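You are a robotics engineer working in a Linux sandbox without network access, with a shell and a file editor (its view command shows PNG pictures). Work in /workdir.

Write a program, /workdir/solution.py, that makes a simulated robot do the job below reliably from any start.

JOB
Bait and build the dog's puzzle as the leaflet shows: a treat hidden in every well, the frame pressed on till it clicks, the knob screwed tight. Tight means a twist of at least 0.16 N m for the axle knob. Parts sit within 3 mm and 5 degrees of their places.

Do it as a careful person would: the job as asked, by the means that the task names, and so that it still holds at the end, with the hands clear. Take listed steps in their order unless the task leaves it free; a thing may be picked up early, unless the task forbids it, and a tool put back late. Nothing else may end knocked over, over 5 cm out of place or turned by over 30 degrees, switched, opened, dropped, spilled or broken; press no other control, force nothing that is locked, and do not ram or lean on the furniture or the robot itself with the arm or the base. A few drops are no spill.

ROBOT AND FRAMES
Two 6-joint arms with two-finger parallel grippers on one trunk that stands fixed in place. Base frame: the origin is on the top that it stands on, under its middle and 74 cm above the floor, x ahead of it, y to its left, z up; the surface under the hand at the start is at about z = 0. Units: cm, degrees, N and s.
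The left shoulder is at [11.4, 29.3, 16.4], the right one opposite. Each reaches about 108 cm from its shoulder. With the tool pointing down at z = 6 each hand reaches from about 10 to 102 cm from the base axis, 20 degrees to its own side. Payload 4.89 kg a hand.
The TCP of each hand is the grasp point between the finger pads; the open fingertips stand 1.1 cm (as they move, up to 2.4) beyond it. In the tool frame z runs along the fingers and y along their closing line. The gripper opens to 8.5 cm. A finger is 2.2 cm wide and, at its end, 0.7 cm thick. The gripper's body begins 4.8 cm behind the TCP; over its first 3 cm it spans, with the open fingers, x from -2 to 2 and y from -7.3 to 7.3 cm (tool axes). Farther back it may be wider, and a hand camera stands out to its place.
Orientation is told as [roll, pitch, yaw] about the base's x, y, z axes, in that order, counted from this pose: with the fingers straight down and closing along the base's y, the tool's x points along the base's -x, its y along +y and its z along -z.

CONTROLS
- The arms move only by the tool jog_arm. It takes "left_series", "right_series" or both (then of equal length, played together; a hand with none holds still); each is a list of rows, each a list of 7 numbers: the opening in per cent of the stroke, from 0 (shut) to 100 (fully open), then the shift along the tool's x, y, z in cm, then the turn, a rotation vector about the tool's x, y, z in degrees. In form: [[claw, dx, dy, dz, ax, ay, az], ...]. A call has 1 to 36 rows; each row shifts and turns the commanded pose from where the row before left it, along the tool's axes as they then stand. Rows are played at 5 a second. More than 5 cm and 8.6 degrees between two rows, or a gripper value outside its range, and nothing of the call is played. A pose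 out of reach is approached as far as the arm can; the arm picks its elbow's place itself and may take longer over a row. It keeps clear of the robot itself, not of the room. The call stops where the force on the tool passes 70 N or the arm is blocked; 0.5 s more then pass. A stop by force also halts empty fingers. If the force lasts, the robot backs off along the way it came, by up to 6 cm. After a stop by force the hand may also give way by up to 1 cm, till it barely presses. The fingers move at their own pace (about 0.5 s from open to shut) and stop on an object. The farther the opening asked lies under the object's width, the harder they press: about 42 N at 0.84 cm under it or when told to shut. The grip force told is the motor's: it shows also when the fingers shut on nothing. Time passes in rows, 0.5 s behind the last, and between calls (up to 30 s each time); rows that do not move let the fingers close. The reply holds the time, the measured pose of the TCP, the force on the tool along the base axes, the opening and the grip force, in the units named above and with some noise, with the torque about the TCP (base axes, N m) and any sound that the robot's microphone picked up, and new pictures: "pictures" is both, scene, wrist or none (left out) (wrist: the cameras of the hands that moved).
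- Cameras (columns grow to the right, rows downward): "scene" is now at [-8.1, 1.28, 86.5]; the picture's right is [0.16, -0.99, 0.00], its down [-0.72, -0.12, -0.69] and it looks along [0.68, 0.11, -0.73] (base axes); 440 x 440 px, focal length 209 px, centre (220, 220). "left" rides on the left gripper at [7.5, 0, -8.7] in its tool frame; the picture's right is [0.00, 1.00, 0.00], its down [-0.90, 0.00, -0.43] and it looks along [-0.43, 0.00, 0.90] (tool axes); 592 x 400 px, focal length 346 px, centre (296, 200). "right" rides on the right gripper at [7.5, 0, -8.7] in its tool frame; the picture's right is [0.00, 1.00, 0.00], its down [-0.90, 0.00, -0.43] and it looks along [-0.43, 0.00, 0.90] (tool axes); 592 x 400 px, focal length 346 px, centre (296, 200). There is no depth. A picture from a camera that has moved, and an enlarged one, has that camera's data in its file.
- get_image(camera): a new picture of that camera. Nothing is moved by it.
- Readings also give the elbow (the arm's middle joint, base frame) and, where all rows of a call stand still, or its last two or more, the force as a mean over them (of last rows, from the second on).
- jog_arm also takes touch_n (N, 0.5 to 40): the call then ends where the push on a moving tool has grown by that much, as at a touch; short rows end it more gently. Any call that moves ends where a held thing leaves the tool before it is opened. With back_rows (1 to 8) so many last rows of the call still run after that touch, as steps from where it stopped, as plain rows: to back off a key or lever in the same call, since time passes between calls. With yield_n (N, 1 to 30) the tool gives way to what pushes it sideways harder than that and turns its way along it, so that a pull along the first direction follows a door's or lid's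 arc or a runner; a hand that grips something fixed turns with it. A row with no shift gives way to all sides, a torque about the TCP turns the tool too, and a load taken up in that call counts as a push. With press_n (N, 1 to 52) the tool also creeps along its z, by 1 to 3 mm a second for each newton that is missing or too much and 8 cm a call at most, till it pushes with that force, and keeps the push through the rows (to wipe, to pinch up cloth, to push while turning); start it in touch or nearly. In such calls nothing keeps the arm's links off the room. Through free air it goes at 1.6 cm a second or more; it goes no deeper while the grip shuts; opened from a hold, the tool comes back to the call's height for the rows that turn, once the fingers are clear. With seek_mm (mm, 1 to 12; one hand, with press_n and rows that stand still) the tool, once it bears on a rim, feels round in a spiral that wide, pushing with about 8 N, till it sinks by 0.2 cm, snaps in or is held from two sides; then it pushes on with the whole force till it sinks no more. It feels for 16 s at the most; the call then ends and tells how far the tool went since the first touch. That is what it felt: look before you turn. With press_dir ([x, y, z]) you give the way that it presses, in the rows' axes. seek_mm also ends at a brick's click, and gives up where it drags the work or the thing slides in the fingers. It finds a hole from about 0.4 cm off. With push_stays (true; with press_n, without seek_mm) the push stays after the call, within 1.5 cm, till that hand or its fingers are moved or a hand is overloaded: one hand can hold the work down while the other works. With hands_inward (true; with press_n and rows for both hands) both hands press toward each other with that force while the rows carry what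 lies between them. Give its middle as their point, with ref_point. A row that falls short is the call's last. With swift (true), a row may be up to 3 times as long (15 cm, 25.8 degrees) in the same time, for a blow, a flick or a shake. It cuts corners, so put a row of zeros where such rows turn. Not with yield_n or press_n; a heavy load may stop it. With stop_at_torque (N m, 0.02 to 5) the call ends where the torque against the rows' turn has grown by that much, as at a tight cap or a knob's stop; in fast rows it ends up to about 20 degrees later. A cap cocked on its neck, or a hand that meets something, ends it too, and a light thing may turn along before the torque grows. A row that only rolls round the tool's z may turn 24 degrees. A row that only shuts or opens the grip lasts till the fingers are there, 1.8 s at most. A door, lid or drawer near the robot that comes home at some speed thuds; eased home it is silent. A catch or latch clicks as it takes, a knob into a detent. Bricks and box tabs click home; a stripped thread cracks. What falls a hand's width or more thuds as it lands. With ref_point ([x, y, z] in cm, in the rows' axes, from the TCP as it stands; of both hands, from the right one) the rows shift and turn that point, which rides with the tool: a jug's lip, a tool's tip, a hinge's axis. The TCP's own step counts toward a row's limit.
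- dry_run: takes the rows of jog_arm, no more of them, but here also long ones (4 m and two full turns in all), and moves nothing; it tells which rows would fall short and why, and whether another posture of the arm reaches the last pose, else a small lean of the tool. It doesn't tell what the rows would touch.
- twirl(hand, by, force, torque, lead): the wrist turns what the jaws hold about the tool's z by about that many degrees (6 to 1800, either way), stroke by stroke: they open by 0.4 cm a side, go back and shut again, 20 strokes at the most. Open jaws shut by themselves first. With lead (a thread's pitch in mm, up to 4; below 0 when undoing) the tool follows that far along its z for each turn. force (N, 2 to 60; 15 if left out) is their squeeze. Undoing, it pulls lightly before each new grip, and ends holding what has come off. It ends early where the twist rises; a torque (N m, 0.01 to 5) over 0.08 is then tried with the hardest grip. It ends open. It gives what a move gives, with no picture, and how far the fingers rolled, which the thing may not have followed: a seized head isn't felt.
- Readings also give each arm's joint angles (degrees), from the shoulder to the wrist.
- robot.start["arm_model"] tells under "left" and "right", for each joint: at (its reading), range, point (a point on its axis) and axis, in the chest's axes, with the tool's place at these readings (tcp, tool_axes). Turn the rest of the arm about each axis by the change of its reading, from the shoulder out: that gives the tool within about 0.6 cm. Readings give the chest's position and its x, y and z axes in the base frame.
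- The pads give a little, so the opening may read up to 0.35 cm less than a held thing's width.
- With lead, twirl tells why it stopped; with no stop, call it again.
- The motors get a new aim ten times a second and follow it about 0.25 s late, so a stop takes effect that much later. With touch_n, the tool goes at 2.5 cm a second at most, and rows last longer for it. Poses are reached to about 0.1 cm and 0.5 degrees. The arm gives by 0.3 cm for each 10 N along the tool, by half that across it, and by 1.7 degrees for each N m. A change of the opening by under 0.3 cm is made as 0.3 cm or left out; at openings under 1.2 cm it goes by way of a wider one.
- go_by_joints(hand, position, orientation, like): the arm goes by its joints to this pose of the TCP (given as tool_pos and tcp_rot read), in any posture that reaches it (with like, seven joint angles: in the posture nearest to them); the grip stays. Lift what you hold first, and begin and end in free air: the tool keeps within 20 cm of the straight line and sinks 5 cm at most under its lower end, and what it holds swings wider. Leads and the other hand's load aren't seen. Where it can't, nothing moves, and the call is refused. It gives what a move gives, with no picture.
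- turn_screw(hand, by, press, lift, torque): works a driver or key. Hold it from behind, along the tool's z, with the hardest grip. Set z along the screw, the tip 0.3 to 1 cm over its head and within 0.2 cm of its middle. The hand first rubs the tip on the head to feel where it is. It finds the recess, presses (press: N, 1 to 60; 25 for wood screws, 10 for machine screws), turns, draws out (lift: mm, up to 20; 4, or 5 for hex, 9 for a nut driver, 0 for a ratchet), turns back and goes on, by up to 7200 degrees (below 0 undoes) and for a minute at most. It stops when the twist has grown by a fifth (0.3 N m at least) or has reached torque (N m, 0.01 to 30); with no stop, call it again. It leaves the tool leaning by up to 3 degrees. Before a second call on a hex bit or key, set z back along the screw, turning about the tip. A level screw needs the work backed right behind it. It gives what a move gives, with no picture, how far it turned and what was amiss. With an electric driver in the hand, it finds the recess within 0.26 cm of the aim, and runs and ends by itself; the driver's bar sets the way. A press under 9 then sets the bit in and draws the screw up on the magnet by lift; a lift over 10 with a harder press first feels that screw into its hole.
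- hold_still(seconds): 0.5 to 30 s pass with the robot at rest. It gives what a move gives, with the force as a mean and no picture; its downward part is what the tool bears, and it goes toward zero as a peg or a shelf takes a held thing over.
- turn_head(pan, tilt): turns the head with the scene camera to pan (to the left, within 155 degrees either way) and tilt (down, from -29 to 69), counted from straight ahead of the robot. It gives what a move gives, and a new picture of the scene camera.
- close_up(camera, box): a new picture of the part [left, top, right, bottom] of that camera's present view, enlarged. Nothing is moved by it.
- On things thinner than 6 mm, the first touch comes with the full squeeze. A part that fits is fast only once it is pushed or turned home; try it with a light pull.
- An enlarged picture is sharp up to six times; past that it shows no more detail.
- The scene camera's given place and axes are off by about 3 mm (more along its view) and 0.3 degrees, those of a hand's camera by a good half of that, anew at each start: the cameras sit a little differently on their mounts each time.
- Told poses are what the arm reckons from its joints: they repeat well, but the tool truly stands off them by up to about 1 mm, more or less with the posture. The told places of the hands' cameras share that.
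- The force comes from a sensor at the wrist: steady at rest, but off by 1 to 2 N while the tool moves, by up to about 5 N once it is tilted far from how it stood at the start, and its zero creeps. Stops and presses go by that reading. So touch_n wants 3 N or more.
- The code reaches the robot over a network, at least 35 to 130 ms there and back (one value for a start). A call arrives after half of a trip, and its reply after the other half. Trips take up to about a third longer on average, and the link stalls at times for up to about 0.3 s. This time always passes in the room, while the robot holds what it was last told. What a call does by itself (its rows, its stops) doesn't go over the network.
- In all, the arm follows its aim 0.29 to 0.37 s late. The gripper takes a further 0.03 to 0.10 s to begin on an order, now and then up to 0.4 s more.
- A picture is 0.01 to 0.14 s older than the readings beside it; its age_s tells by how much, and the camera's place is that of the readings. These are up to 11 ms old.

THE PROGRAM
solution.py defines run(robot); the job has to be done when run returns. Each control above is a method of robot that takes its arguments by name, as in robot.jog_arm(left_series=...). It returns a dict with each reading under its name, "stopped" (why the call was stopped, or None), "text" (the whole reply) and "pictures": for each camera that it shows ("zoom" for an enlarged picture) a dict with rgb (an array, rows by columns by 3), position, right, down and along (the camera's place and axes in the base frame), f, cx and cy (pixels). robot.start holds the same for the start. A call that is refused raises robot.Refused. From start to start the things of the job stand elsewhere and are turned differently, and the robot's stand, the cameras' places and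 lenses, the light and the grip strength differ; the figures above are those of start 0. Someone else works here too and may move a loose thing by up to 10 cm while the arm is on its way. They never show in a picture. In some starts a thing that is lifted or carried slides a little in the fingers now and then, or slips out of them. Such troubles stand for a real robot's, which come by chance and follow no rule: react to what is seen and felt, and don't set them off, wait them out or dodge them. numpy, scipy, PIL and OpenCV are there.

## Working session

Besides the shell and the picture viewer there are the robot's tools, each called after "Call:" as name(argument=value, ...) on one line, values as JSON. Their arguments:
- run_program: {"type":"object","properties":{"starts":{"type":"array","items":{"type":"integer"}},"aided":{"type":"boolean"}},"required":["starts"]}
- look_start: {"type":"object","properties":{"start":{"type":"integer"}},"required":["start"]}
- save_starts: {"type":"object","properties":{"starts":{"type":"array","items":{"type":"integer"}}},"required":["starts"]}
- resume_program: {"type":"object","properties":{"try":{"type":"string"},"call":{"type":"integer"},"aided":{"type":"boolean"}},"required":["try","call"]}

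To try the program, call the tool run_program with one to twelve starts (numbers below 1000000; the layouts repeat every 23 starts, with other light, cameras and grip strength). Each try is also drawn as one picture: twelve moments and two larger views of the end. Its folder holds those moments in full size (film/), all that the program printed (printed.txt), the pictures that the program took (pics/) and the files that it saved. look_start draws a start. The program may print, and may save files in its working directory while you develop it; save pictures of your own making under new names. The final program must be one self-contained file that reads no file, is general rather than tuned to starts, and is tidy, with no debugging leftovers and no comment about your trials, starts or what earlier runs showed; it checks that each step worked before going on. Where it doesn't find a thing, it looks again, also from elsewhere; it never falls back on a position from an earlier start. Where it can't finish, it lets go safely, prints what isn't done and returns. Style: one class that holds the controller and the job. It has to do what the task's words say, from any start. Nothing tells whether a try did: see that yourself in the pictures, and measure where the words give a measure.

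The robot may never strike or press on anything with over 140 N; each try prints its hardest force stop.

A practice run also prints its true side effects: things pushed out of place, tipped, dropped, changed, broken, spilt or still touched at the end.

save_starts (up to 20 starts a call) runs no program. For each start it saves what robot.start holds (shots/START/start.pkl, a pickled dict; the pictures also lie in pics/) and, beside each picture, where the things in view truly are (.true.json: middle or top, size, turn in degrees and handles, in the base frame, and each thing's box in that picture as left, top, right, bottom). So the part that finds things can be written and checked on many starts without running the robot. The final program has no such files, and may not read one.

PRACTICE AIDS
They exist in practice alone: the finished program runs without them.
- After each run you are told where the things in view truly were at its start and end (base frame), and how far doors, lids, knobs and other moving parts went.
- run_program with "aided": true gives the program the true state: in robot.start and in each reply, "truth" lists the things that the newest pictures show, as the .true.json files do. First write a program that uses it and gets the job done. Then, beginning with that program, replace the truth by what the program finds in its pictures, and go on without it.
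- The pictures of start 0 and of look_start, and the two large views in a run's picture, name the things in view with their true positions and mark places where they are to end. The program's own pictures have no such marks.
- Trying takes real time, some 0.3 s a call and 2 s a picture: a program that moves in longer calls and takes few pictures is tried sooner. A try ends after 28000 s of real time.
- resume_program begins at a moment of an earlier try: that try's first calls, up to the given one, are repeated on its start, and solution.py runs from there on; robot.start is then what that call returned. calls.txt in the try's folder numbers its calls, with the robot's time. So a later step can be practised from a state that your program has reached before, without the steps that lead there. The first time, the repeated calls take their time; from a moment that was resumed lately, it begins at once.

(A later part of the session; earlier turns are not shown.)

```bash
cd /workdir && cat src/e_plan.py
```

```text
    # ------------------------------------------------------------------ room for the hand

    @staticmethod
    def fingertip(width):
        """How far the fingertips stand beyond the TCP at this opening."""
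        return np.interp(width, (0, 1.55, 2.65, 4, 5.65, 7, 8.5),
                         (2.37, 2.41, 2.34, 2.2, 1.95, 1.61, 1.06))

    def finger_boxes(self, width):
        """The fingers as boxes in the tool's frame: (middle, half size)."""
        tip = self.fingertip(width)
        return [(np.array([0, side * (width + thick) / 2, tip - back]),
                 np.array([half_x, thick / 2, half_z]))
                for half_x, thick, back, half_z in ((1.1, 0.9, 0.4, 0.4), (1.1, 1.55, 2.3, 1.5),
                                                    (1.9, 3.1, 5.5, 1.7))
                for side in (-1, 1)]

    def obstacles(self):
        parts = self.loose + self.built() + [Part("easel", self.easel)]
        if self.holder is not None:
            parts.append(Part("holder", self.holder))
        return np.vstack([carry(part.pose, SKINS[part.kind]) for part in parts])

    def gaps(self, pose, width, things, load=None):
        """How far the hand and its load stay from the things, and from the ground."""
        boxes = self.finger_boxes(width) + HAND_BOXES
        body = carry(pose, np.vstack([middle + half * LATTICE for middle, half in boxes]))
        if load:
            points = carry(load.in_hand, SKINS[load.kind])
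            boxes.append(((points.min(0) + points.max(0)) / 2, np.ptp(points, axis=0) / 2))
            body = np.r_[body, carry(pose, points) + 0.1 * UP]
        middles, halves = (np.array(column)[:, None] for column in zip(*boxes))
        near = carry(inverse(pose), things)
        near = near[((near > (middles - halves).min(0) - 2)
                     & (near < (middles + halves).max(0) + 2)).all(1)]
        beyond = np.abs(near - middles) - halves
        beside = np.linalg.norm(np.maximum(beyond, 0), axis=-1) + np.minimum(beyond.max(-1), 0)
        return beside.min(initial=2.0), (body[:, 2] - self.ground(body)).min()

    def arm_gap(self, pose, easel):
        """How far the shoulder, the upper arm and the wrist stay from the easel."""
        side = SIDE[self.hand]
        root, wrist = np.array([6, 42 * side, 16.4]), carry(pose, -24.2 * UP)
        ahead = turn(z=self.heading(pose))[:3, 0]
        inward = side * np.cross(ahead, UP)
        link = side * np.cross(inward, pose[:3, 2])
        knuckle = wrist - 10 * link / np.linalg.norm(link)
        out, up = (knuckle - root) @ ahead, (knuckle - root)[2]
        span = np.hypot(out, up)
        lift = np.arctan2(up, out) + np.arccos(min((span ** 2 + 269.6) / (85 * span), 1))
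        links = ((root, 16.5 * inward, 6.2), (knuckle, -14 * inward, 4.4),
                 (root + 13.8 * inward, 42.5 * (ahead * np.cos(lift) + UP * np.sin(lift)), 5.3))
        gaps = []
        for start, run, radius in links:
            points = carry(easel, SKINS["easel"]) - start
            share = np.clip(points @ run / (run @ run), 0, 1)
            gaps.append(np.linalg.norm(points - share[:, None] * run, axis=1).min() - radius)
        return min(gaps)

    def strain(self, pose):
        """How awkward a pose is for the wrist; about 1 for a quarter turn."""
        stance = self.stance(pose)
        twist, lean = abs(stance[5] - self.heading(pose)), np.hypot(*stance[3:5])
        return (twist / 90) ** 2 + (lean / 20) ** 2 + 1000 * (twist > 163 or lean > 66)

    def crowding(self, pose, width, things, margin=0.5, load=None):
        """How much room a pose lacks: 0 with room to spare, 20 or more where it touches."""
        beside, below = self.gaps(pose, width, things, load)
        return (20 * max(1 - beside / margin, 0) + 80 * max(-beside, 0) + 200 * max(0.1 - below, 0)
                + 15 * max(1.2 - self.arm_gap(pose, self.easel), 0))

    def failures(self, pose):
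        """How often the hand has come back empty from about this pose."""
        changes = [inverse(pose) @ other for other in self.failed_grips]
        return sum(np.linalg.norm(change[:3, 3]) < 1.5 and np.abs(np.diag(change)).min() > 0.92
                   for change in changes)

    def grip(self, kind, lean=0, yaw=0, lift=0):
        """The tool's pose on a part, with the fingertips' lower corner at the grip's height."""
        shape, side, slant = KINDS[kind], np.sign(lean), np.radians(abs(lean))
        reach = max(np.interp(abs(lean), (0, 45, 90), (1.1, 0, -0.55)),
                    min(2.2 * np.cos(slant) - shape.width / 2, 1.1) if kind == "pin" else -1)
        corner = shift(side * reach, 0, shape.grip[1] + lift - 0.15 * np.sin(slant))
        return (shift(shape.grip[0]) @ turn(z=yaw) @ corner @ turn(y=lean)
                @ shift(-1.1 * side, 0, self.fingertip(shape.width)) @ FINGERS_DOWN)

    def grips(self, kind):
        """Grips that leave the part's underside free: (cost, pose of the tool, width)."""
        shape = KINDS[kind]
        lifts = (0, 0.8) if height_of(kind) - shape.grip[1] > 1.5 else (0,)
        for lean, yaw, lift in product(range(-50, 91, 10), range(0, 360, shape.grip_step), lifts):
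            yield (4 * (lean != 0) + (lean / 35) ** 2 + 15 * lift,
                   self.grip(kind, lean, yaw, lift), shape.width)

    def pinches(self, kind):
        """Grips on any two opposite sides, which serve to lay the part down in a better way."""
        for axes in (turn(), turn(z=90), turn(x=90)):
            points = carry(inverse(axes), np.vstack(PIECES[kind]))
            near, far = (points[np.abs(points[:, 1] - end) < 0.05].mean(0)
                         for end in (points[:, 1].min(), points[:, 1].max()))
            width = np.ptp(points[:, 1])
            for lean, yaw, (aside, depth) in product(range(0, 360, 15), (0, 180),
                                                     ((0, 0.8), (0, 0.4), (-0.5, 0.4), (0.5, 0.4))):
                grip = (axes @ shift(*(near + far) / 2) @ turn(y=lean) @ turn(z=yaw)
                        @ shift(aside, 0, self.fingertip(width) - depth) @ FINGERS_DOWN)
                if width < FULL_OPENING - 1.5:
                    cost = 32 - 10 * depth + 4 * abs(aside) + (self.least_tilt(grip) / 20) ** 2
                    yield cost, grip, width

    @staticmethod
    def least_tilt(grip):
        """How far from upright a part stays in this grip when the hand leans as far as it can."""
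        camera_below = grip[2, 0] < -0.1
        return max(tilt_of(grip @ FINGERS_DOWN) - (40 if camera_below else 55), 0)

    def plan_grip(self, part, seat):
        """The best way to take a part for this seat: (the part's pose, grip, width, opening)."""
        kind, shape, things = part.kind, KINDS[part.kind], self.obstacles()
        poses = [self.squared(part).pose]
        if kind in TWO_SIDED:
            poses.append(poses[0] @ flipped(kind))
        options = []
        for pose, (cost, grip, width) in product(poses, [*self.grips(kind), *self.pinches(kind)]):
            tool = pose @ grip
            cost += self.strain(tool) + 25 * tool[2, 1] ** 2
            cost += 30 * self.failures(tool)
            if kind == "pin" and not self.can_set(Load(kind, inverse(grip))):
                cost += 30
            elif shape.symmetry >= 180 or kind == "pin":
                cost += min([2 * self.strain(self.base @ seat @ turn(z=yaw) @ grip)
                             for yaw in range(0, 360, max(shape.symmetry, 90))] + [12])
            options += [(cost + extra, pose, grip, width, width + spare)
                        for spare, extra in ((1.5, 0), (0.7, 2), (0.3, 14))]
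        best, least = None, 90
        for cost, pose, grip, width, opening in sorted(options, key=lambda option: option[0]):
            if cost >= least:
                break
            cost += max(self.crowding(pose @ grip, opening, things),
                        self.crowding(pose @ grip, width, things),
                        self.crowding(pose @ grip @ shift(z=-3.5), opening, things))
            if cost < least and self.reaches(*(pose @ grip @ shift(z=z) for z in (-4.5, 0.7))):
                best, least = (pose, grip, width, opening), cost
        return best

    @staticmethod
    def can_set(load):
        """Whether a load is held upright enough; only the pin leaves room for a leaning hand."""
        return tilt_of(FINGERS_DOWN @ load.in_hand) < (56 if load.kind == "pin" else 7)

    def plan_push(self, part):
        """How to push a part away from the things and ledges around it: (start, end)."""
        points, things = carry(part.pose, SKINS[part.kind]), self.obstacles()
        floor, neighbours = np.median(self.ground(points)), KDTree(things)

        def tightness(step):
            moved = points[::7] + step
            around = moved[:, None] + 1.5 * CORNERS
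            on_mat = carry(inverse(self.mat), around)[..., :2]
            off_table = ((on_mat < TABLE[0, :2]) | (on_mat > TABLE[-1, :2])).any(-1)
            return ((self.ground(around) != floor).mean() + 5 * (self.ground(moved) > floor).mean()
                    + 3 * off_table.mean() + 2 * np.exp(-neighbours.query(moved)[0]).mean())

        options = []
        for way in range(0, 360, 15):
            step = PUSH * turn(z=way)[:3, 0]
            cost = 100 * (tightness(step / 2) + tightness(step))
            for slant, yaw in product((-30, 0, 30), (0, 180)):
                ahead = turn(z=way + slant)[:3, 0]
                rear = points[points @ ahead < (points @ ahead).min() + 0.15].mean(0)
                start = (shift(*rear - 1.4 * ahead + (self.fingertip(0) - 0.2) * UP)
                         @ turn(z=way + slant + yaw) @ FINGERS_DOWN)
                ends = start, shift(*step) @ start
                trouble = sum(self.crowding(end, 0, things) for end in ends) + self.strain(start)
                options.append((cost + trouble + 30 * self.failures(start), ends))
        return min(options, key=lambda option: option[0])[1]

    def free_place(self):
        """A pose of the tool that stands its load on a clear part of the mat, close by.

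        A load that is held crosswise is set on its edge, as upright as the hand can lean, so
        that it tips flat or at least onto its side. The pin is laid on its side.
        """
        kind, in_hand = self.load
        here, grip, things = self.tool() @ in_hand, inverse(in_hand), self.obstacles()
        opening, lean = self.reading("width") + 1.3, swing(UP, -grip[:3, 2])
        tilt = PIN_AT_REST if kind == "pin" else self.least_tilt(grip)
        tipped = turn(*-tilt * lean / (np.linalg.norm(lean) + 1e-9))
        fingers = [middle + half * CORNERS for middle, half in self.finger_boxes(opening)]
        low = min(self.lowest(kind, tipped), carry(tipped @ grip, fingers)[..., 2].min() - 0.1)
        tipped = shift(z=-low) @ tipped

        def next_grip(pose):
            if kind == "pin":
                return self.squared(Part(kind, pose @ tipped)).pose @ self.grip(kind, 50)
            return min((pose @ self.grip(kind, yaw=yaw)
                        for yaw in range(0, 360, max(KINDS[kind].symmetry, 90))), key=self.strain)

        def awkwardness(pose):
            return self.strain(pose @ tipped @ grip) + min(self.strain(next_grip(pose)), 8)

        places = [self.mat @ shift(x, y) for x in range(-10, 15, 2) for y in range(-40, 41, 2)]
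        places.sort(key=lambda at: apart(at, here) + 3 * max(-SIDE[self.hand] * at[1, 3], 0))
        for margin, place in product((2.0, 1.0), places):
            poses = [place @ turn(z=yaw) for yaw in range(0, 360, 30)]
            for pose in sorted(poses, key=awkwardness)[:7]:
                tool = pose @ tipped @ grip
                points = np.vstack([carry(at, SKINS[kind][::7]) for at in (pose, pose @ tipped)])
                if ((self.ground(points[:, None] + margin * CORNERS) == MAT_TOP).all()
                        and self.crowding(tool, opening, things, margin, self.load) < 1
                        and self.crowding(next_grip(pose), KINDS[kind].width + 0.7, things) < 10
                        and self.reaches(shift(z=3) @ tool, tool, next_grip(pose))):
                    return tool
        raise Unfinished(f"there is no room on the mat for the {kind}")
```

```bash
cd /workdir && cat src/f_job.py; cat dbg.py; cat t31.py; cat sm.sh lg.sh
```

```text
    # ------------------------------------------------------------------ handling

    def holding(self):
        """Whether something keeps the fingers apart; a weak reading is taken a second time."""
        if self.reading("finger_force") < LEAST_FORCE:
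            self.rest()
        return self.reading("finger_force") > LEAST_FORCE and self.reading("width") > 0.1

    def close_gently(self, width):
        """Shuts the fingers on a soft thing, a little tighter each time, till they just hold."""
        for squeeze in np.arange(0.11, 0.35, 0.01):
            self.set_opening(width + 0.35)
            self.set_opening(width - squeeze)
            if self.reading("finger_force") > GENTLE_FORCE:
                return

    def push(self, start, end):
        """Pushes a part along the ground with the shut fingers."""
        self.failed_grips.append(start)
        self.opening[self.hand] = 0.1
        self.travel(shift(z=3) @ start)
        if self.move(start, 0.3, touch_n=4):
            self.move(end, 0.3, touch_n=4)
        self.rise(3.0)

    def pick(self, part, seat):
        """Takes a part and lifts it; one that is hemmed in is only pushed clear."""
        kind, shape = part.kind, KINDS[part.kind]
        self.forget_shadows(part)
        plan = self.plan_grip(part, seat)
        way_out = None if plan else self.plan_push(part)
        self.loose.append(part)
        self.tried.append(part)
        if not plan:
            self.push(*way_out)
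            raise Setback(f"there is no room to take the {kind}")
        pose, grip, width, self.opening[self.hand] = plan
        self.failed_grips.append(pose @ grip)
        self.travel(pose @ grip @ shift(z=-3.5))
        views = [self.zoom(kind, pose, 1.5)]
        spin = 5 * (shape.symmetry > ROUND or tilt_of(pose) > 45)
        seen = self.fit(kind, pose, views, (1, 1, 0.02, 0.3, 0.3, spin))
        if self.agreement(kind, seen, views) < 0.35 or apart(seen, pose) > 0.7:
            raise Setback(f"the {kind} isn't where it was")
        self.move(seen @ grip @ shift(z=-3.0))
        self.move(seen @ grip, 0.4, touch_n=5)
        if (inverse(seen @ grip) @ self.tool())[2, 3] < -0.25:
            self.move(self.tool() @ shift(z=-4))
            raise Setback(f"something is in the way of the {kind}")
        if kind == "treat":
            self.close_gently(width)
        else:
            self.set_opening(width - FIRM_SQUEEZE)
        if not self.holding() or self.reading("width") > width + 0.35:
            self.let_go()
            raise Setback(f"the fingers have missed the {kind}")
        self.loose.pop()
        self.load, self.stray, self.failed_grips = Load(kind, inverse(self.tool()) @ seen), None, []
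        if kind == "pin" and kind not in self.fallen and tilt_of(seen) < 10:
            self.holder = seen
        self.rise(3.0, 1.0)

    def let_go(self, spare=1.2):
        """Opens the fingers and draws them back."""
        self.load = None
        self.set_opening(min(self.reading("width") + spare, FULL_OPENING))
        self.move(self.tool() @ shift(z=-4.5), 1.5)

    def check_load(self):
        """Measures how the part sits in the fingers, in which it may have slid."""
        kind, in_hand = self.load
        self.rest()
        tool = self.tool()
        views = [self.zoom(kind, tool @ in_hand, 1.5)]
        spin = 6 * (KINDS[kind].symmetry > ROUND)
        pitch = 2 if kind in STUBBY else 10
        pose = self.fit(kind, tool @ in_hand, views, (0.5, 0.3, 0.05, 0.3, 2, spin),
                        axes=tool[:3, :3])
        seen = Part(kind, pose, self.agreement(kind, pose, views))
        slid = self.best_fit(kind, [pose], views, (1, 0.3, 0.6, 0.1, pitch, spin), tool[:3, :3])
        if slid.score > seen.score + 0.1:
            seen = slid
        if seen.score < 0.3:
            raise Setback(f"the {kind} lies badly in the fingers")
        self.load = Load(kind, inverse(tool) @ seen.pose)

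    def lay_down(self):
        """Puts the load on the mat, or an upright pin into its holder, to be taken afresh."""
        kind, in_hand = self.load
        if kind == "pin" and self.holder is not None and tilt_of(FINGERS_DOWN @ in_hand) < 25:
            tool = self.holder @ inverse(in_hand)
        else:
            tool = self.free_place()
        self.travel(shift(z=3) @ tool)
        self.move(tool, 0.25, touch_n=4)
        self.loose.append(Part(kind, tool @ in_hand))
        self.let_go()

    def empty_hand(self):
        """Puts down what is held, or notes where it has slipped out."""
        if self.load and self.holding():
            self.lay_down()
        elif self.load:
            self.stray = Part(self.load.kind, self.tool() @ self.load.in_hand)
            self.let_go()
        if self.stray:
            self.fallen.add(self.stray.kind)

    def check_upright(self):
        if not self.can_set(self.load):
            raise Setback(f"the {self.load.kind} is askew in the fingers")

    def insert(self, seat, entry, stop):
        """Lowers the load over its seat, from where it enters to where it is to be let go."""
        kind, things = self.load.kind, self.obstacles()

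        def tool_at(place, height):
            return self.base @ shift(z=height - place[2, 3]) @ place @ inverse(self.load.in_hand)

        def awkwardness(place):
            tool = tool_at(place, stop)
            return self.strain(tool) + self.crowding(tool, KINDS[kind].width + 1.2, things)

        self.check_upright()
        seats = sorted((seat @ turn(z=yaw) for yaw in range(0, 360, KINDS[kind].symmetry)),
                       key=awkwardness)
        seat = next((at for at in seats if self.reaches(tool_at(at, entry), tool_at(at, stop))),
                    seats[0])
        self.travel(tool_at(seat, entry + 1.5))
        play = 0.22 if kind == "pin" else 0.08
        for aside in ((0, 0), (-play, 0), (0, play), (0, -play), (play, 0)):
            self.check_load()
            self.check_upright()
            self.follow_base()
            self.settle(tool_at(seat @ shift(*aside), entry + 0.5))
            if self.sink_to(tool_at(seat, stop)[2, 3]):
                return
            self.rise(tool_at(seat, entry + 1.5)[2, 3] - self.tool()[2, 3], 0.6)
        raise Setback(f"the {kind} won't go into its place")

    def sits(self, kind, seat):
        """Whether a picture shows the part in its seat; if so, it counts as built in."""
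        self.placed.append(Part(kind, seat))
        found = False
        try:
            found = any(self.shows(kind, seat, aside) for aside in (0, 7))
        finally:
            if not found:
                self.placed.pop()
        return found

    def inspect(self, kind, seat, aside, play=(0,)):
        """Measures a part in its seat, or shifted from there along x by one of `play`."""
        self.hover(Part(kind, self.base @ seat), aside)
        self.follow_base()
        goal = self.base @ seat
        above = [part for part in self.built()
                 if part.kind in {"axle", "knob", "frame"} - {kind} and kind != "knob"]
        view = self.without(self.zoom(kind, goal, 1.5 + np.ptp(play)), above)
        seen = self.best_fit(kind, [goal @ shift(x) for x in play], [view], FLAT)
        return seen if self.has_colour(seen, view) else seen._replace(score=0.0)

    def shows(self, kind, seat, aside):
        _, pose, score = self.inspect(kind, seat, aside)
        miss = inverse(self.base @ seat) @ pose
        return (score > (0.55 if kind in STUBBY else 0.45)
                and np.hypot(*miss[:2, 3]) < (0.5 if kind == "treat" else 0.3)
                and (KINDS[kind].symmetry < 180 or abs(yaw_of(miss)) < 4))

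    def install(self, kind, seat, entry, stop=None, fasten=None):
        """Fetches a part and puts it into its seat; `entry` and `stop` are heights on the base."""
        if fasten or kind not in self.fallen or not self.sits(kind, seat):
            self.pick(self.locate(kind), seat)
            self.insert(seat, entry, seat[2, 3] if stop is None else stop)
            self.stray = Part(kind, self.tool() @ self.load.in_hand)
            if fasten:
                fasten()
            self.let_go()
            if not self.sits(kind, seat):
                raise Setback(f"the {kind} doesn't sit in its place")
        self.stray = None

    def bait(self, well, rim, floor):
        self.install("treat", shift(*well, floor), rim, rim - 0.2)

    def press_frame(self):
        """Presses on the frame's two bars with the fingertips till it clicks."""
        self.let_go()
        self.set_opening(3.9)
        yaw = 180 * round(yaw_of(inverse(self.base) @ self.tool() @ FINGERS_DOWN) / 180)
        for x, force in ((0, 35), (0, 52), (2.2, 52), (-2.2, 52)):
            top = (self.base @ shift(x, 0, RAIL_HEIGHT + 0.9 + self.fingertip(3.9))
                   @ turn(z=yaw) @ FINGERS_DOWN)
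            self.move(shift(z=1.2) @ top)
            self.move(top, 0.2, touch_n=4)
            self.jog([np.eye(4)] * 15, press_n=force)
            self.rise(2.0, 0.5)
            if "snap" in self.sounds:
                return
        raise Setback("the frame doesn't click")

    def centre_slider(self, well):
        """Slides a slider back over its well if it has been knocked along its channel."""
        inward = -np.sign(well[0])
        _, pose, score = self.inspect("slider", shift(*well), 0, inward * np.arange(0, 5, 1.5))
        if score < 0.3:
            raise Setback("a slider isn't in sight")
        goal = self.base @ shift(*well)
        if inward * (inverse(goal) @ pose)[0, 3] > 0.25:
            grip = (shift(z=1.9 + self.fingertip(1.6)) @ turn(z=-90 * SIDE[self.hand])
                    @ FINGERS_DOWN)
            self.opening[self.hand] = 3.0
            self.travel(shift(z=3) @ pose @ grip)
            self.move(pose @ grip, 0.4, touch_n=5)
            self.set_opening(1.3)
            self.move(shift(*(goal - pose)[:2, 3]) @ self.tool(), 0.2, touch_n=6)
            self.let_go()
            raise Setback("a slider doesn't stay over its well")

    def screw_knob(self):
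        """Screws the knob down till the twist tells that it is tight, and feels that it is down."""
        self.load = None
        axis = self.base @ shift(*AXLE)
        for _ in range(14):
            stopped = self.call("twirl", hand=self.hand, by=450, force=30, lead=THREAD_LEAD,
                                torque=TIGHTENING_TWIST)["stopped"]
            grip = shift(*(axis - self.tool())[:2, 3]) @ self.tool()
            self.opening[self.hand] = KINDS["knob"].width + 1.5
            if stopped and "twist" not in stopped:
                raise Setback("the knob doesn't take the thread")
            if stopped and "torque asked for" in stopped:
                if self.feel_height(axis @ shift(z=8.0)) < 0.3:
                    return
                self.set_opening(KINDS["knob"].width + 1.5)
                self.move(grip, 0.5, touch_n=5)
                self.call("twirl", hand=self.hand, by=-200, force=45, lead=-THREAD_LEAD)
            else:
                self.move(grip)
        raise Unfinished("the knob doesn't get tight")

    def feel_height(self, top):
        """Touches a face with the shut fingers; tells how far it stands above the given one."""
        self.rise(4.5)
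        self.set_opening(0.6)
        touch = shift(*(top - self.tool())[:3, 3] + self.fingertip(0.6) * UP) @ self.tool()
        self.move(shift(z=1.3) @ touch)
        self.move(shift(z=-0.3) @ touch, 0.1, touch_n=3)
        height = self.tool()[2, 3] - touch[2, 3]
        self.rise(1.5)
        return height

    def square_stack(self):
        """Pinches the cups and the lid into line, so that their pin holes meet."""
        self.opening[self.hand] = 7.5
        pinch = self.base @ shift(*SWIVEL_WELL, 1.2 + self.fingertip(4.8)) @ FINGERS_DOWN
        self.travel(shift(z=6) @ pinch)
        self.settle(shift(z=5) @ pinch)
        self.move(shift(z=-5) @ self.tool(), 0.5, touch_n=5)
        self.set_opening(4.5)
        self.let_go(2.5)

    def lock(self):
        self.square_stack()
        self.install("pin", shift(*PIN_HOLE, -1.0), 5.0)

    def slide_easel(self, goal):
        """Takes the easel by its top edge and slides it along the table."""
        self.use("right")
        grip = (shift(-EASEL_LEAN, -9.5, EASEL_HEIGHT) @ turn(y=-30) @ shift(-0.2, 0, -0.3)
                @ turn(z=90) @ FINGERS_DOWN)
        self.opening[self.hand] = 6.0
        self.travel(self.easel @ grip @ shift(z=-6))
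        self.move(self.easel @ grip, 0.5, touch_n=5)
        self.set_opening(0.0)
        self.move(goal @ inverse(self.easel) @ self.tool(), 0.8)
        self.let_go(5.0)
        self.travel(PARKED[self.hand])
        self.find_easel()
        if apart(self.easel, goal) > 2.5:
            raise Setback("the easel doesn't follow the hand")

    # ------------------------------------------------------------------ the job

    def make_room(self):
        """Slides the easel out of the sweep of the shoulders, after clearing its way."""
        x, y = self.easel[:2, 3]
        goal = shift(max(EASEL_CLEAR_X - x, 0), -y) @ self.easel

        def in_way(part):
            points = np.vstack([carry(inverse(easel) @ part.pose, SKINS[part.kind])
                                for easel in np.linspace(self.easel, goal, 9)[1:]])
            return (np.abs(points[:, :2] + [EASEL_DEPTH / 2, 0])
                    < [EASEL_DEPTH / 2 + 0.8, EASEL_HALF + 2]).all(1).any()

        if abs(y) > 0.3 + (x - EASEL_CLEAR_X) / 2:
            for part in list(filter(in_way, self.loose)):
                self.pick(self.locate(part.kind, part.pose), shift())
                self.lay_down()
            self.slide_easel(goal)

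    def find_work_place(self):
        self.find_base()
        for hand in ("left", "right"):
            self.hand = hand
            self.move(PARKED[hand])
        self.find_easel()
        self.easel_home = self.easel

    def explore(self, hand):
        self.use(hand)
        self.calibrate()
        self.survey()

    def tidy(self):
        """Takes the hands clear and puts the easel back."""
        if self.easel_home is not None:
            self.travel(PARKED[self.hand])
            if apart(self.easel, self.easel_home) > 1:
                self.slide_easel(self.easel_home)

    def steps(self):
        """The whole job: (what is to be done, method, arguments)."""
        yield "finding the work place", self.find_work_place, ()
        yield "finding the parts on the right", self.explore, ("right",)
        yield "making room for the left arm", self.make_room, ()
        yield "finding the parts on the left", self.explore, ("left",)
        for well in CONE_WELLS:
            yield "a treat in a cone's well", self.bait, (well, 0.0, WELL_FLOOR)
        for well in SLIDER_WELLS:
            yield "a treat in a slider's well", self.bait, (well, RAIL_HEIGHT, WELL_FLOOR)
        yield "a treat in the well by the axle", self.bait, (SWIVEL_WELL, 0.0, WELL_FLOOR)
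        for well in SLIDER_WELLS:
            yield "a slider over its well", self.install, ("slider", shift(*well), RAIL_HEIGHT)
        yield "the frame", self.install, ("frame", shift(z=RAIL_HEIGHT), 1.5, 1.0, self.press_frame)
        for well in CONE_WELLS:
            yield "a cone over its well", self.install, ("cone", shift(*well, -0.7), 0.0)
        for kind, level in (("orange cup", 0.0), ("yellow cup", 2.0)):
            yield f"the {kind}", self.install, (kind, shift(*PIN_HOLE, level), AXLE_HEIGHT)
            yield f"a treat in the {kind}", self.bait, (SWIVEL_WELL, level + 2.0, level + 0.6)
        yield "the lid", self.install, ("lid", shift(*PIN_HOLE, 4.0), AXLE_HEIGHT)
        yield "the spacer ring", self.install, ("ring", shift(*AXLE, 5.0), AXLE_HEIGHT)
        yield ("the knob", self.install,
               ("knob", shift(*AXLE, 5.8), AXLE_HEIGHT, 6.7, self.screw_knob))
        yield "the lock pin", self.lock, ()
        for well in SLIDER_WELLS:
            yield "a last check of a slider", self.centre_slider, (well,)

    def persist(self, method, arguments):
        """Repeats a step, with an empty hand each time, till it gets through."""
        for attempt in range(1, ATTEMPTS + 1):
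            try:
                self.empty_hand()
                return method(*arguments)
            except (Setback, self.robot.Refused):
                if attempt == ATTEMPTS:
                    raise

    def work_through(self, steps):
        for done, (_, method, arguments) in enumerate(steps):
            try:
                self.persist(method, arguments)
            except (Unfinished, self.robot.Refused) as reason:
                left = "; ".join(step[0] for step in steps[done:])
                print(f"Stopped: {reason}. Not done: {left}.")
                return

    def build(self):
        self.work_through(list(self.steps()))
        self.work_through([("tidying up", self.tidy, ())])


def run(robot):
    PuzzleBuilder(robot).build()


# ======================= development wrapper
import pickle, time, traceback, base64, zlib
def _fmt(a):
    if isinstance(a, np.ndarray) and a.shape == (4, 4):
        u = a @ FINGERS_DOWN if a[2, 2] < -0.35 else a
        return '<%.2f %.2f %.2f y%.1f t%.1f>' % (*a[:3, 3], yaw_of(u), tilt_of(u))
    if isinstance(a, (float, np.floating)): return '%.2f' % a
    if isinstance(a, dict): return 'V%s' % a.get('n', '')
    if isinstance(a, (tuple, list, np.ndarray)): return '(' + ' '.join(_fmt(x) for x in a) + ')' if len(a) < 25 else '[%d]' % len(a)
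    if callable(a) or hasattr(a, '__next__'): return '.'
    return str(a)
class _Robot:
    def __init__(s, r, log): s._r, s._log, s.n, s.start, s.Refused, s.replies = r, log, 0, r.start, r.Refused, {}
    def __getattr__(s, name):
        def f(**k):
            s.n += 1
            r = getattr(s._r, name)(**k)
            for p in r.get('pictures', {}).values(): p['n'] = s.n
            s.replies[s.n] = (name, {a: b for a, b in k.items() if 'series' not in a}, {a: b for a, b in r.items() if a != 'pictures'})
            o = {a: b for a, b in k.items() if 'series' not in a}
            if name == 'dry_run' and 'every' not in r['text']: s._log('* dry ' + r['text'][:110])
            if name in ('jog_arm', 'twirl'):
                h = k.get('hand') or ('left' if 'left_series' in k else 'right')
                extra = [l for l in r['text'].split('\n') if l.strip() and not l.startswith(('left_', 'right_', 'chest', 'head pan', 'time_s', 'left joints', 'right joints'))]
                if o or r['stopped'] or extra:
                    s._log('* %s %s pos%s rot%s F%s T%s w%s g%s %s' % (name, o, *(r[h + q] for q in ('_tool_pos', '_tcp_rot', '_contact_force', '_wrist_torque', '_width', '_finger_force')), ' / '.join(extra)))
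            return r
        return f
def run(robot):
    out = open('log.txt', 'w', buffering=1); depth = [0]; fits = []; states = {}; B = []
    def log(t): print('%4d %6.1f %s%s' % (R.n, B[0].now.get('time_s', 0) if B else 0, ' ' * depth[0], t), file=out)
    R = _Robot(robot, log)
    def state(b):
        d = {k: v for k, v in b.__dict__.items() if k not in ('robot', 'now', 'wide')}
        d['wide'] = {c: {k: v for k, v in w.items() if k not in ('colour', 'free')} for c, w in b.wide.items()}
        d['now'] = {k: v for k, v in b.now.items() if k.startswith(('left_', 'right_', 'time'))}
        return pickle.dumps({k: [tuple(p) for p in v] if k in ('loose', 'placed', 'mistaken', 'tried') else tuple(v) if k in ('load', 'stray') and v else v for k, v in d.items()})
    class D(PuzzleBuilder):
        def develop(s, p, c):
            v = PuzzleBuilder.develop(s, p, c); v['n'] = p.get('n', 0); v['cam'] = c
            if B: states[v['n']] = state(s)
            return v
        def steps(s):
            for i, st in enumerate(PuzzleBuilder.steps(s), -4):
                if (i < 0 and not STATE) or (i >= int(FIRST) and (ONLY is None or i in ONLY)):
                    def go(*a, i=i, st=st):
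                        log('=== STEP %d %s' % (i, st[0])); states.setdefault('step%d' % i, (R.n, state(s)))
                        try: st[1](*a)
                        except Exception as e: log('STEP !! %r' % e); raise
                    yield st[0], go, st[2]
    def wrap_(name):
        f = getattr(PuzzleBuilder, name)
        def g(s, *a, **k):
            quiet = name in ('fit', 'agreement') and getattr(g_, 'inside', 0)
            if quiet: return f(s, *a, **k)
            if name in ('best_fit', 'calibrate'): g_.inside = 1
            depth[0] += 1; t = time.process_time(); n0 = R.n
            try: r = f(s, *a, **k)
            except Unfinished as e:
                log('%s !! %s' % (name, e)); raise
            finally:
                depth[0] -= 1
                if name in ('best_fit', 'calibrate'): g_.inside = 0
            t = time.process_time() - t
            if name in ('fit', 'best_fit'):
                fits.append((traceback.extract_stack()[-2].name, a[0], r if name == 'fit' else r[1], [{q: w for q, w in v.items() if q not in ('colour', 'free')} for v in a[2]]))
                a = (a[0], a[1] if name == 'fit' else '', a[2])
            if name == 'agreement': a = a[:1]
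            if name == 'has_colour': a = ()
            if name in ('plan_grip', 'pick'): a = (a[0].kind,)
            extra = ''
            if name == 'survey': extra = '; '.join('%s %.1f %.1f %.2f' % (p.kind[:3], *p.pose[:2, 3], p.score) for p in s.loose)
            if name == 'settle': m = inverse(a[0]) @ s.tool(); extra = _fmt(m[:3, 3]) + _fmt(rotation_of(m))
            if name == 'calibrate': extra = _fmt(s.mount[s.hand][:3, 3]) + _fmt(rotation_of(s.mount[s.hand])) + _fmt(s.base)
            if name == "close_gently": extra = str([(r[2][s.hand + "_width"], r[2][s.hand + "_finger_force"]) for k, r in R.replies.items() if k > n0][1::2])
            if name in ("check_load", "pick") and s.load: extra = 'in hand ' + _fmt(FINGERS_DOWN @ s.load.in_hand) + ' w%s g%s' % (s.reading('width'), s.reading('finger_force'))
            log('%s%s -> %s %s%s' % (name, _fmt(a), _fmt(r), extra, ' cpu%.1f' % t if t > 1.5 else ''))
            return r
        setattr(D, name, g)
    def g_(): pass
    for name in 'fit best_fit agreement find_base find_easel calibrate survey measure plan_grip free_place pick check_load lay_down insert sits slide_easel press_frame screw_knob settle feel_height locate trace has_colour close_gently inspect push'.split() + EXTRA:
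        if hasattr(PuzzleBuilder, name): wrap_(name)
    try:
        if STATE:
            b = D.__new__(D); b.__dict__.update(pickle.loads(zlib.decompress(base64.b64decode(STATE)))); b.robot = R; b.now.update(robot.start); b.at_rest = False; b.sounds = ''
            for k in ('loose', 'placed', 'mistaken', 'tried'): setattr(b, k, [Part(*p) for p in getattr(b, k, [])])
            b.load = b.load and Load(*b.load); b.fallen = getattr(b, 'fallen', None) or set(); b.failed_grips = []; b.stray = getattr(b, 'stray', None) and Part(*b.stray); b.easel_home = b.easel if b.easel_home is None else b.easel_home
        else: b = D(R)
        B.append(b); D.log = lambda s, t: log(t); b.build(); log('END')
    except Exception:
        log(traceback.format_exc()); print('EXC', traceback.format_exc()[-300:])
    pickle.dump(dict(fits=fits, states=states, replies=R.replies), open('dbg.pkl', 'wb'))
from ov import *
for d,ns in (('023_start48',(6,45,56,67)),('023_start53',(6,45,1951)),('023_start61',(6,45,1980))):
    D=loadrun(d)
    for n in ns:
        b=at(D,n); v=b.develop(pic(D,n),'scene'); b.zoom=lambda *a:v
        bf=b.best_fit; out=[]
        def f(*a):
            r=bf(*a); out.append('%.2f %.2f y%.1f s%.2f'%(*r.pose[:2,3],yaw_of(r.pose),r.score)); return r
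        b.best_fit=f; t=time.time(); b.find_easel(); print(d,n,out,'%.1f'%(time.time()-t))
#!/bin/bash
# sm.sh RUNNO : troubles
for d in runs/$1_*; do r=${d#runs/}; echo "--- $r $(tail -1 $d/log.txt)"; W=${W:-150} ./lg.sh $r 0 9999 "STEP !!|sits.*False|lay_down|trace|stopped|out of reach|heard|feel_h|Error" | grep -v -E "'touch_n': (4|3)|heard: snap|torque asked for" | sed 's/ rot\[[^]]*\]//; s/ T\[[^]]*\]//; s/twirl {[^}]*}/twirl/'; done
#!/bin/bash
# lg.sh RUN lo hi [grep]
awk -v a=$2 -v b=$3 '($1>=a && $1<=b) || $1!~/^[0-9]+$/' runs/$1/log.txt | grep -E "${4:-.}" | sed 's/ \(left\|right\) joints allow.*//; s/jog_arm //; s/ (\(left\|right\) hand): the force on the tool changed.*//' | cut -c1-${W:-230}
```

```bash
cd /workdir && ls runs/025_start84 | head -20; ls runs/025_start84/pics | wc -l; for d in runs/025_*; do r=${d#runs/}; echo "--- $r"; W=170 ./lg.sh $r 0 9999 "best_fit\(easel|slide_easel" ; done
```

```text
calls.txt
dbg.pkl
film
film.png
log.txt
pics
printed.txt
solution.py
486
--- 025_start54
   6    5.9  best_fit(easel  (V6)) -> (easel <30.71 9.52 0.00 y-0.1 t0.0> 0.63) 
   6    5.9  best_fit(easel  (V6)) -> (easel <30.67 9.56 0.00 y0.1 t0.0> 0.63) 
  45   70.3   best_fit(easel  (V45)) -> (easel <30.76 0.14 0.00 y1.4 t0.0> 0.56) 
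  45   70.3   best_fit(easel  (V45)) -> (easel <30.72 -0.01 0.00 y0.5 t0.0> 0.65) 
  45   70.3 slide_easel(<30.67 0.00 0.00 y0.1 t0.0>) -> None 
1041 1389.6   best_fit(easel  (V1041)) -> (easel <30.50 9.49 0.00 y0.3 t0.0> 0.63) 
1041 1389.6   best_fit(easel  (V1041)) -> (easel <30.46 9.53 0.00 y0.6 t0.0> 0.62) 
1041 1389.6 slide_easel(<30.67 9.56 0.00 y0.1 t0.0>) -> None 
--- 025_start62
   6    6.0  best_fit(easel  (V6)) -> (easel <28.66 11.78 0.00 y-2.1 t0.0> 0.60) 
   6    6.0  best_fit(easel  (V6)) -> (easel <28.66 11.78 0.00 y-2.1 t0.0> 0.60) 
  45   75.4   best_fit(easel  (V45)) -> (easel <27.64 0.05 0.00 y-1.3 t0.0> 0.61) 
  45   75.4   best_fit(easel  (V45)) -> (easel <27.62 0.08 0.00 y-1.2 t0.0> 0.61) 
  45   75.4 slide_easel(<28.66 0.00 0.00 y-2.1 t0.0>) -> None  cpu1.9
1067 1575.5   best_fit(easel  (V1067)) -> (easel <27.92 11.80 0.00 y-1.4 t0.0> 0.52) 
1067 1575.5   best_fit(easel  (V1067)) -> (easel <27.92 11.78 0.00 y-1.6 t0.0> 0.53) 
1067 1575.5 slide_easel(<28.66 11.78 0.00 y-2.1 t0.0>) -> None 
--- 025_start64
   6    6.1  best_fit(easel  (V6)) -> (easel <29.63 2.78 0.00 y-1.3 t0.0> 0.67) 
   6    6.1  best_fit(easel  (V6)) -> (easel <29.63 2.78 0.00 y-1.3 t0.0> 0.67) 
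  45   67.5   best_fit(easel  (V45)) -> (easel <28.43 0.13 0.00 y-1.4 t0.0> 0.66) 
  45   67.5   best_fit(easel  (V45)) -> (easel <28.42 0.13 0.00 y-1.4 t0.0> 0.67) 
  45   67.5 slide_easel(<29.63 0.00 0.00 y-1.3 t0.0>) -> None 
 952 1311.4   best_fit(easel  (V952)) -> (easel <28.41 2.77 0.00 y-1.5 t0.0> 0.66) 
 952 1311.4   best_fit(easel  (V952)) -> (easel <28.41 2.77 0.00 y-1.5 t0.0> 0.66) 
 952 1311.4 slide_easel(<29.63 2.78 0.00 y-1.3 t0.0>) -> None 
--- 025_start65
   6    5.6  best_fit(easel  (V6)) -> (easel <31.14 -0.83 0.00 y-5.0 t0.0> 0.61) 
   6    5.6  best_fit(easel  (V6)) -> (easel <31.13 -0.80 0.00 y-4.8 t0.0> 0.61) 
--- 025_start66
   6    5.4  best_fit(easel  (V6)) -> (easel <28.22 10.15 0.00 y-2.6 t0.0> 0.56) 
   6    5.4  best_fit(easel  (V6)) -> (easel <28.22 10.13 0.00 y-2.7 t0.0> 0.56) 
  44   70.0   best_fit(easel  (V44)) -> (easel <27.66 0.16 0.00 y-2.5 t0.0> 0.62) 
  44   70.0   best_fit(easel  (V44)) -> (easel <27.69 0.13 0.00 y-2.6 t0.0> 0.63) 
  44   70.0 slide_easel(<28.50 0.00 0.00 y-2.7 t0.0>) -> None 
1018 1443.2   best_fit(easel  (V1018)) -> (easel <27.41 9.96 0.00 y-2.9 t0.0> 0.55) 
1018 1443.2   best_fit(easel  (V1018)) -> (easel <28.48 9.91 0.00 y-2.8 t0.0> 0.60) 
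1018 1443.2 slide_easel(<28.22 10.13 0.00 y-2.7 t0.0>) -> None 
--- 025_start68
   6    5.9  best_fit(easel  (V6)) -> (easel <28.03 1.56 0.00 y5.9 t0.0> 0.62) 
   6    5.9  best_fit(easel  (V6)) -> (easel <28.03 1.57 0.00 y5.9 t0.0> 0.62) 
  45   71.7   best_fit(easel  (V45)) -> (easel <28.86 0.18 0.00 y6.3 t0.0> 0.61) 
  45   71.7   best_fit(easel  (V45)) -> (easel <28.91 0.15 0.00 y6.1 t0.0> 0.63) 
  45   71.7 slide_easel(<28.50 0.00 0.00 y5.9 t0.0>) -> None  cpu1.7
 993 1417.2   best_fit(easel  (V993)) -> (easel <28.37 1.37 0.00 y5.8 t0.0> 0.64) 
 993 1417.2   best_fit(easel  (V993)) -> (easel <28.37 1.37 0.00 y5.8 t0.0> 0.64) 
 993 1417.2 slide_easel(<28.03 1.57 0.00 y5.9 t0.0>) -> None 
--- 025_start71
   6    5.8  best_fit(easel  (V6)) -> (easel <28.00 -0.39 0.00 y-6.8 t0.0> 0.60) 
   6    5.8  best_fit(easel  (V6)) -> (easel <28.00 -0.42 0.00 y-6.8 t0.0> 0.60) 
  45   67.9   best_fit(easel  (V45)) -> (easel <27.43 0.12 0.00 y-6.9 t0.0> 0.59) 
  45   67.9   best_fit(easel  (V45)) -> (easel <27.43 0.14 0.00 y-6.9 t0.0> 0.59) 
  45   67.9 slide_easel(<28.50 0.00 0.00 y-6.8 t0.0>) -> None 
--- 025_start76
   6    5.6  best_fit(easel  (V6)) -> (easel <28.04 5.29 0.00 y1.0 t0.0> 0.58) 
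   6    5.6  best_fit(easel  (V6)) -> (easel <28.05 5.30 0.00 y1.1 t0.0> 0.58) 
  45   70.7   best_fit(easel  (V45)) -> (easel <27.40 -0.00 0.00 y1.3 t0.0> 0.63) 
  45   70.7   best_fit(easel  (V45)) -> (easel <27.40 -0.00 0.00 y1.3 t0.0> 0.63) 
  45   70.7 slide_easel(<28.50 0.00 0.00 y1.1 t0.0>) -> None 
1131 1660.3   best_fit(easel  (V1131)) -> (easel <28.10 5.06 0.00 y0.4 t0.0> 0.59) 
1131 1660.3   best_fit(easel  (V1131)) -> (easel <28.10 5.06 0.00 y0.4 t0.0> 0.59) 
1131 1660.3 slide_easel(<28.05 5.30 0.00 y1.1 t0.0>) -> None 
--- 025_start77
   6    5.6  best_fit(easel  (V6)) -> (easel <31.13 9.93 0.00 y0.1 t0.0> 0.55) 
   6    5.6  best_fit(easel  (V6)) -> (easel <31.13 9.93 0.00 y0.1 t0.0> 0.55) 
  45   72.8   best_fit(easel  (V45)) -> (easel <30.40 0.00 0.00 y0.4 t0.0> 0.58) 
  45   72.8   best_fit(easel  (V45)) -> (easel <30.40 -0.00 0.00 y0.4 t0.0> 0.58) 
  45   72.8 slide_easel(<31.13 0.00 0.00 y0.1 t0.0>) -> None  cpu1.6
 961 1311.5   best_fit(easel  (V961)) -> (easel <31.75 9.93 0.00 y0.3 t0.0> 0.56) 
 961 1311.5   best_fit(easel  (V961)) -> (easel <31.75 9.93 0.00 y0.3 t0.0> 0.56) 
 961 1311.5 slide_easel(<31.13 9.93 0.00 y0.1 t0.0>) -> None 
--- 025_start80
   6    6.1  best_fit(easel  (V6)) -> (easel <33.78 16.14 0.00 y0.7 t0.0> 0.60) 
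   6    6.1  best_fit(easel  (V6)) -> (easel <33.78 16.14 0.00 y0.7 t0.0> 0.60) 
  45   74.8   best_fit(easel  (V45)) -> (easel <33.90 0.13 0.00 y1.1 t0.0> 0.65) 
  45   74.8   best_fit(easel  (V45)) -> (easel <33.90 0.13 0.00 y1.1 t0.0> 0.65) 
  45   74.8 slide_easel(<33.78 0.00 0.00 y0.7 t0.0>) -> None 
 927 1361.2   best_fit(easel  (V927)) -> (easel <34.05 16.13 0.00 y0.5 t0.0> 0.64) 
 927 1361.2   best_fit(easel  (V927)) -> (easel <34.05 16.13 0.00 y0.5 t0.0> 0.64) 
 927 1361.2 slide_easel(<33.78 16.14 0.00 y0.7 t0.0>) -> None 
--- 025_start81
   6    5.5  best_fit(easel  (V6)) -> (easel <30.77 11.16 0.00 y0.6 t0.0> 0.61) 
   6    5.5  best_fit(easel  (V6)) -> (easel <30.77 11.16 0.00 y0.6 t0.0> 0.61) 
  66   98.5   best_fit(easel  (V66)) -> (easel <30.57 0.17 0.00 y1.1 t0.0> 0.61) 
  66   98.5   best_fit(easel  (V66)) -> (easel <30.57 0.17 0.00 y1.2 t0.0> 0.61) 
  66   98.5 slide_easel(<30.77 0.00 0.00 y0.6 t0.0>) -> None 
1270 1730.9   best_fit(easel  (V1270)) -> (easel <30.60 11.06 0.00 y1.0 t0.0> 0.60) 
1270 1730.9   best_fit(easel  (V1270)) -> (easel <30.59 11.05 0.00 y1.0 t0.0> 0.60) 
1270 1730.9 slide_easel(<30.77 11.16 0.00 y0.6 t0.0>) -> None 
--- 025_start84
   6    5.4  best_fit(easel  (V6)) -> (easel <28.93 8.20 0.00 y-3.2 t0.0> 0.64) 
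   6    5.4  best_fit(easel  (V6)) -> (easel <28.92 8.20 0.00 y-3.1 t0.0> 0.64) 
  45   69.2   best_fit(easel  (V45)) -> (easel <27.31 0.15 0.00 y-3.2 t0.0> 0.65) 
  45   69.2   best_fit(easel  (V45)) -> (easel <27.31 0.15 0.00 y-3.2 t0.0> 0.65) 
  45   69.2 slide_easel(<28.92 0.00 0.00 y-3.1 t0.0>) -> None 
1267 1728.5   best_fit(easel  (V1267)) -> (easel <34.89 8.64 0.00 y-0.1 t0.0> 0.45) 
1267 1728.5   best_fit(easel  (V1267)) -> (easel <34.89 8.64 0.00 y-0.1 t0.0> 0.45) 
1267 1728.5  slide_easel !! the easel doesn't follow the hand
1280 1751.7   best_fit(easel  (V1280)) -> (easel <35.68 11.33 0.00 y-2.5 t0.0> 0.50) 
1280 1751.7   best_fit(easel  (V1280)) -> (easel <36.36 14.21 0.00 y-0.3 t0.0> 0.55) 
1280 1751.7  slide_easel !! the easel doesn't follow the hand
1293 1775.9   best_fit(easel  (V1293)) -> (easel <34.91 6.03 0.00 y-0.0 t0.0> 0.49) 
1293 1775.9   best_fit(easel  (V1293)) -> (easel <35.93 3.05 0.00 y1.0 t0.0> 0.47) 
1293 1775.9  slide_easel !! the easel doesn't follow the hand
1306 1800.4   best_fit(easel  (V1306)) -> (easel <34.94 -0.52 0.00 y-0.2 t0.0> 0.48) 
1306 1800.4   best_fit(easel  (V1306)) -> (easel <36.31 5.41 0.00 y-0.3 t0.0> 0.57) 
1306 1800.4  slide_easel !! the easel doesn't follow the hand
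1319 1824.2   best_fit(easel  (V1319)) -> (easel <34.17 1.05 0.00 y-8.3 t0.0> 0.50) 
1319 1824.2   best_fit(easel  (V1319)) -> (easel <34.54 3.43 0.00 y-8.6 t0.0> 0.51) 
1319 1824.2  slide_easel !! the easel doesn't follow the hand
1332 1847.2   best_fit(easel  (V1332)) -> (easel <33.65 -2.50 0.00 y-8.1 t0.0> 0.52) 
1332 1847.2   best_fit(easel  (V1332)) -> (easel <34.01 0.14 0.00 y-8.2 t0.0> 0.53) 
1332 1847.2  slide_easel !! the easel doesn't follow the hand
1345 1870.8   best_fit(easel  (V1345)) -> (easel <34.22 1.68 0.00 y-7.7 t0.0> 0.52) 
1345 1870.8   best_fit(easel  (V1345)) -> (easel <34.49 3.75 0.00 y-7.8 t0.0> 0.53) 
1345 1870.8  slide_easel !! the easel doesn't follow the hand
1357 1893.5   best_fit(easel  (V1357)) -> (easel <34.46 3.85 0.00 y-7.5 t0.0> 0.54) 
1357 1893.5   best_fit(easel  (V1357)) -> (easel <34.47 3.86 0.00 y-7.5 t0.0> 0.54) 
1357 1893.5  slide_easel !! the easel doesn't follow the hand
1370 1917.0   best_fit(easel  (V1370)) -> (easel <34.45 4.08 0.00 y-7.3 t0.0> 0.55) 
1370 1917.0   best_fit(easel  (V1370)) -> (easel <34.45 4.09 0.00 y-7.3 t0.0> 0.55) 
1370 1917.0  slide_easel !! the easel doesn't follow the hand
1383 1940.3   best_fit(easel  (V1383)) -> (easel <34.44 4.19 0.00 y-7.0 t0.0> 0.56) 
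1383 1940.3   best_fit(easel  (V1383)) -> (easel <34.44 4.19 0.00 y-7.0 t0.0> 0.55) 
1383 1940.3  slide_easel !! the easel doesn't follow the hand
1396 1963.5   best_fit(easel  (V1396)) -> (easel <34.41 4.36 0.00 y-6.7 t0.0> 0.58) 
1396 1963.5   best_fit(easel  (V1396)) -> (easel <34.42 4.39 0.00 y-6.8 t0.0> 0.58) 
1396 1963.5  slide_easel !! the easel doesn't follow the hand
1409 1987.1   best_fit(easel  (V1409)) -> (easel <34.53 5.46 0.00 y-6.5 t0.0> 0.56) 
1409 1987.1   best_fit(easel  (V1409)) -> (easel <34.41 4.50 0.00 y-6.5 t0.0> 0.58) 
1409 1987.1  slide_easel !! the easel doesn't follow the hand
```

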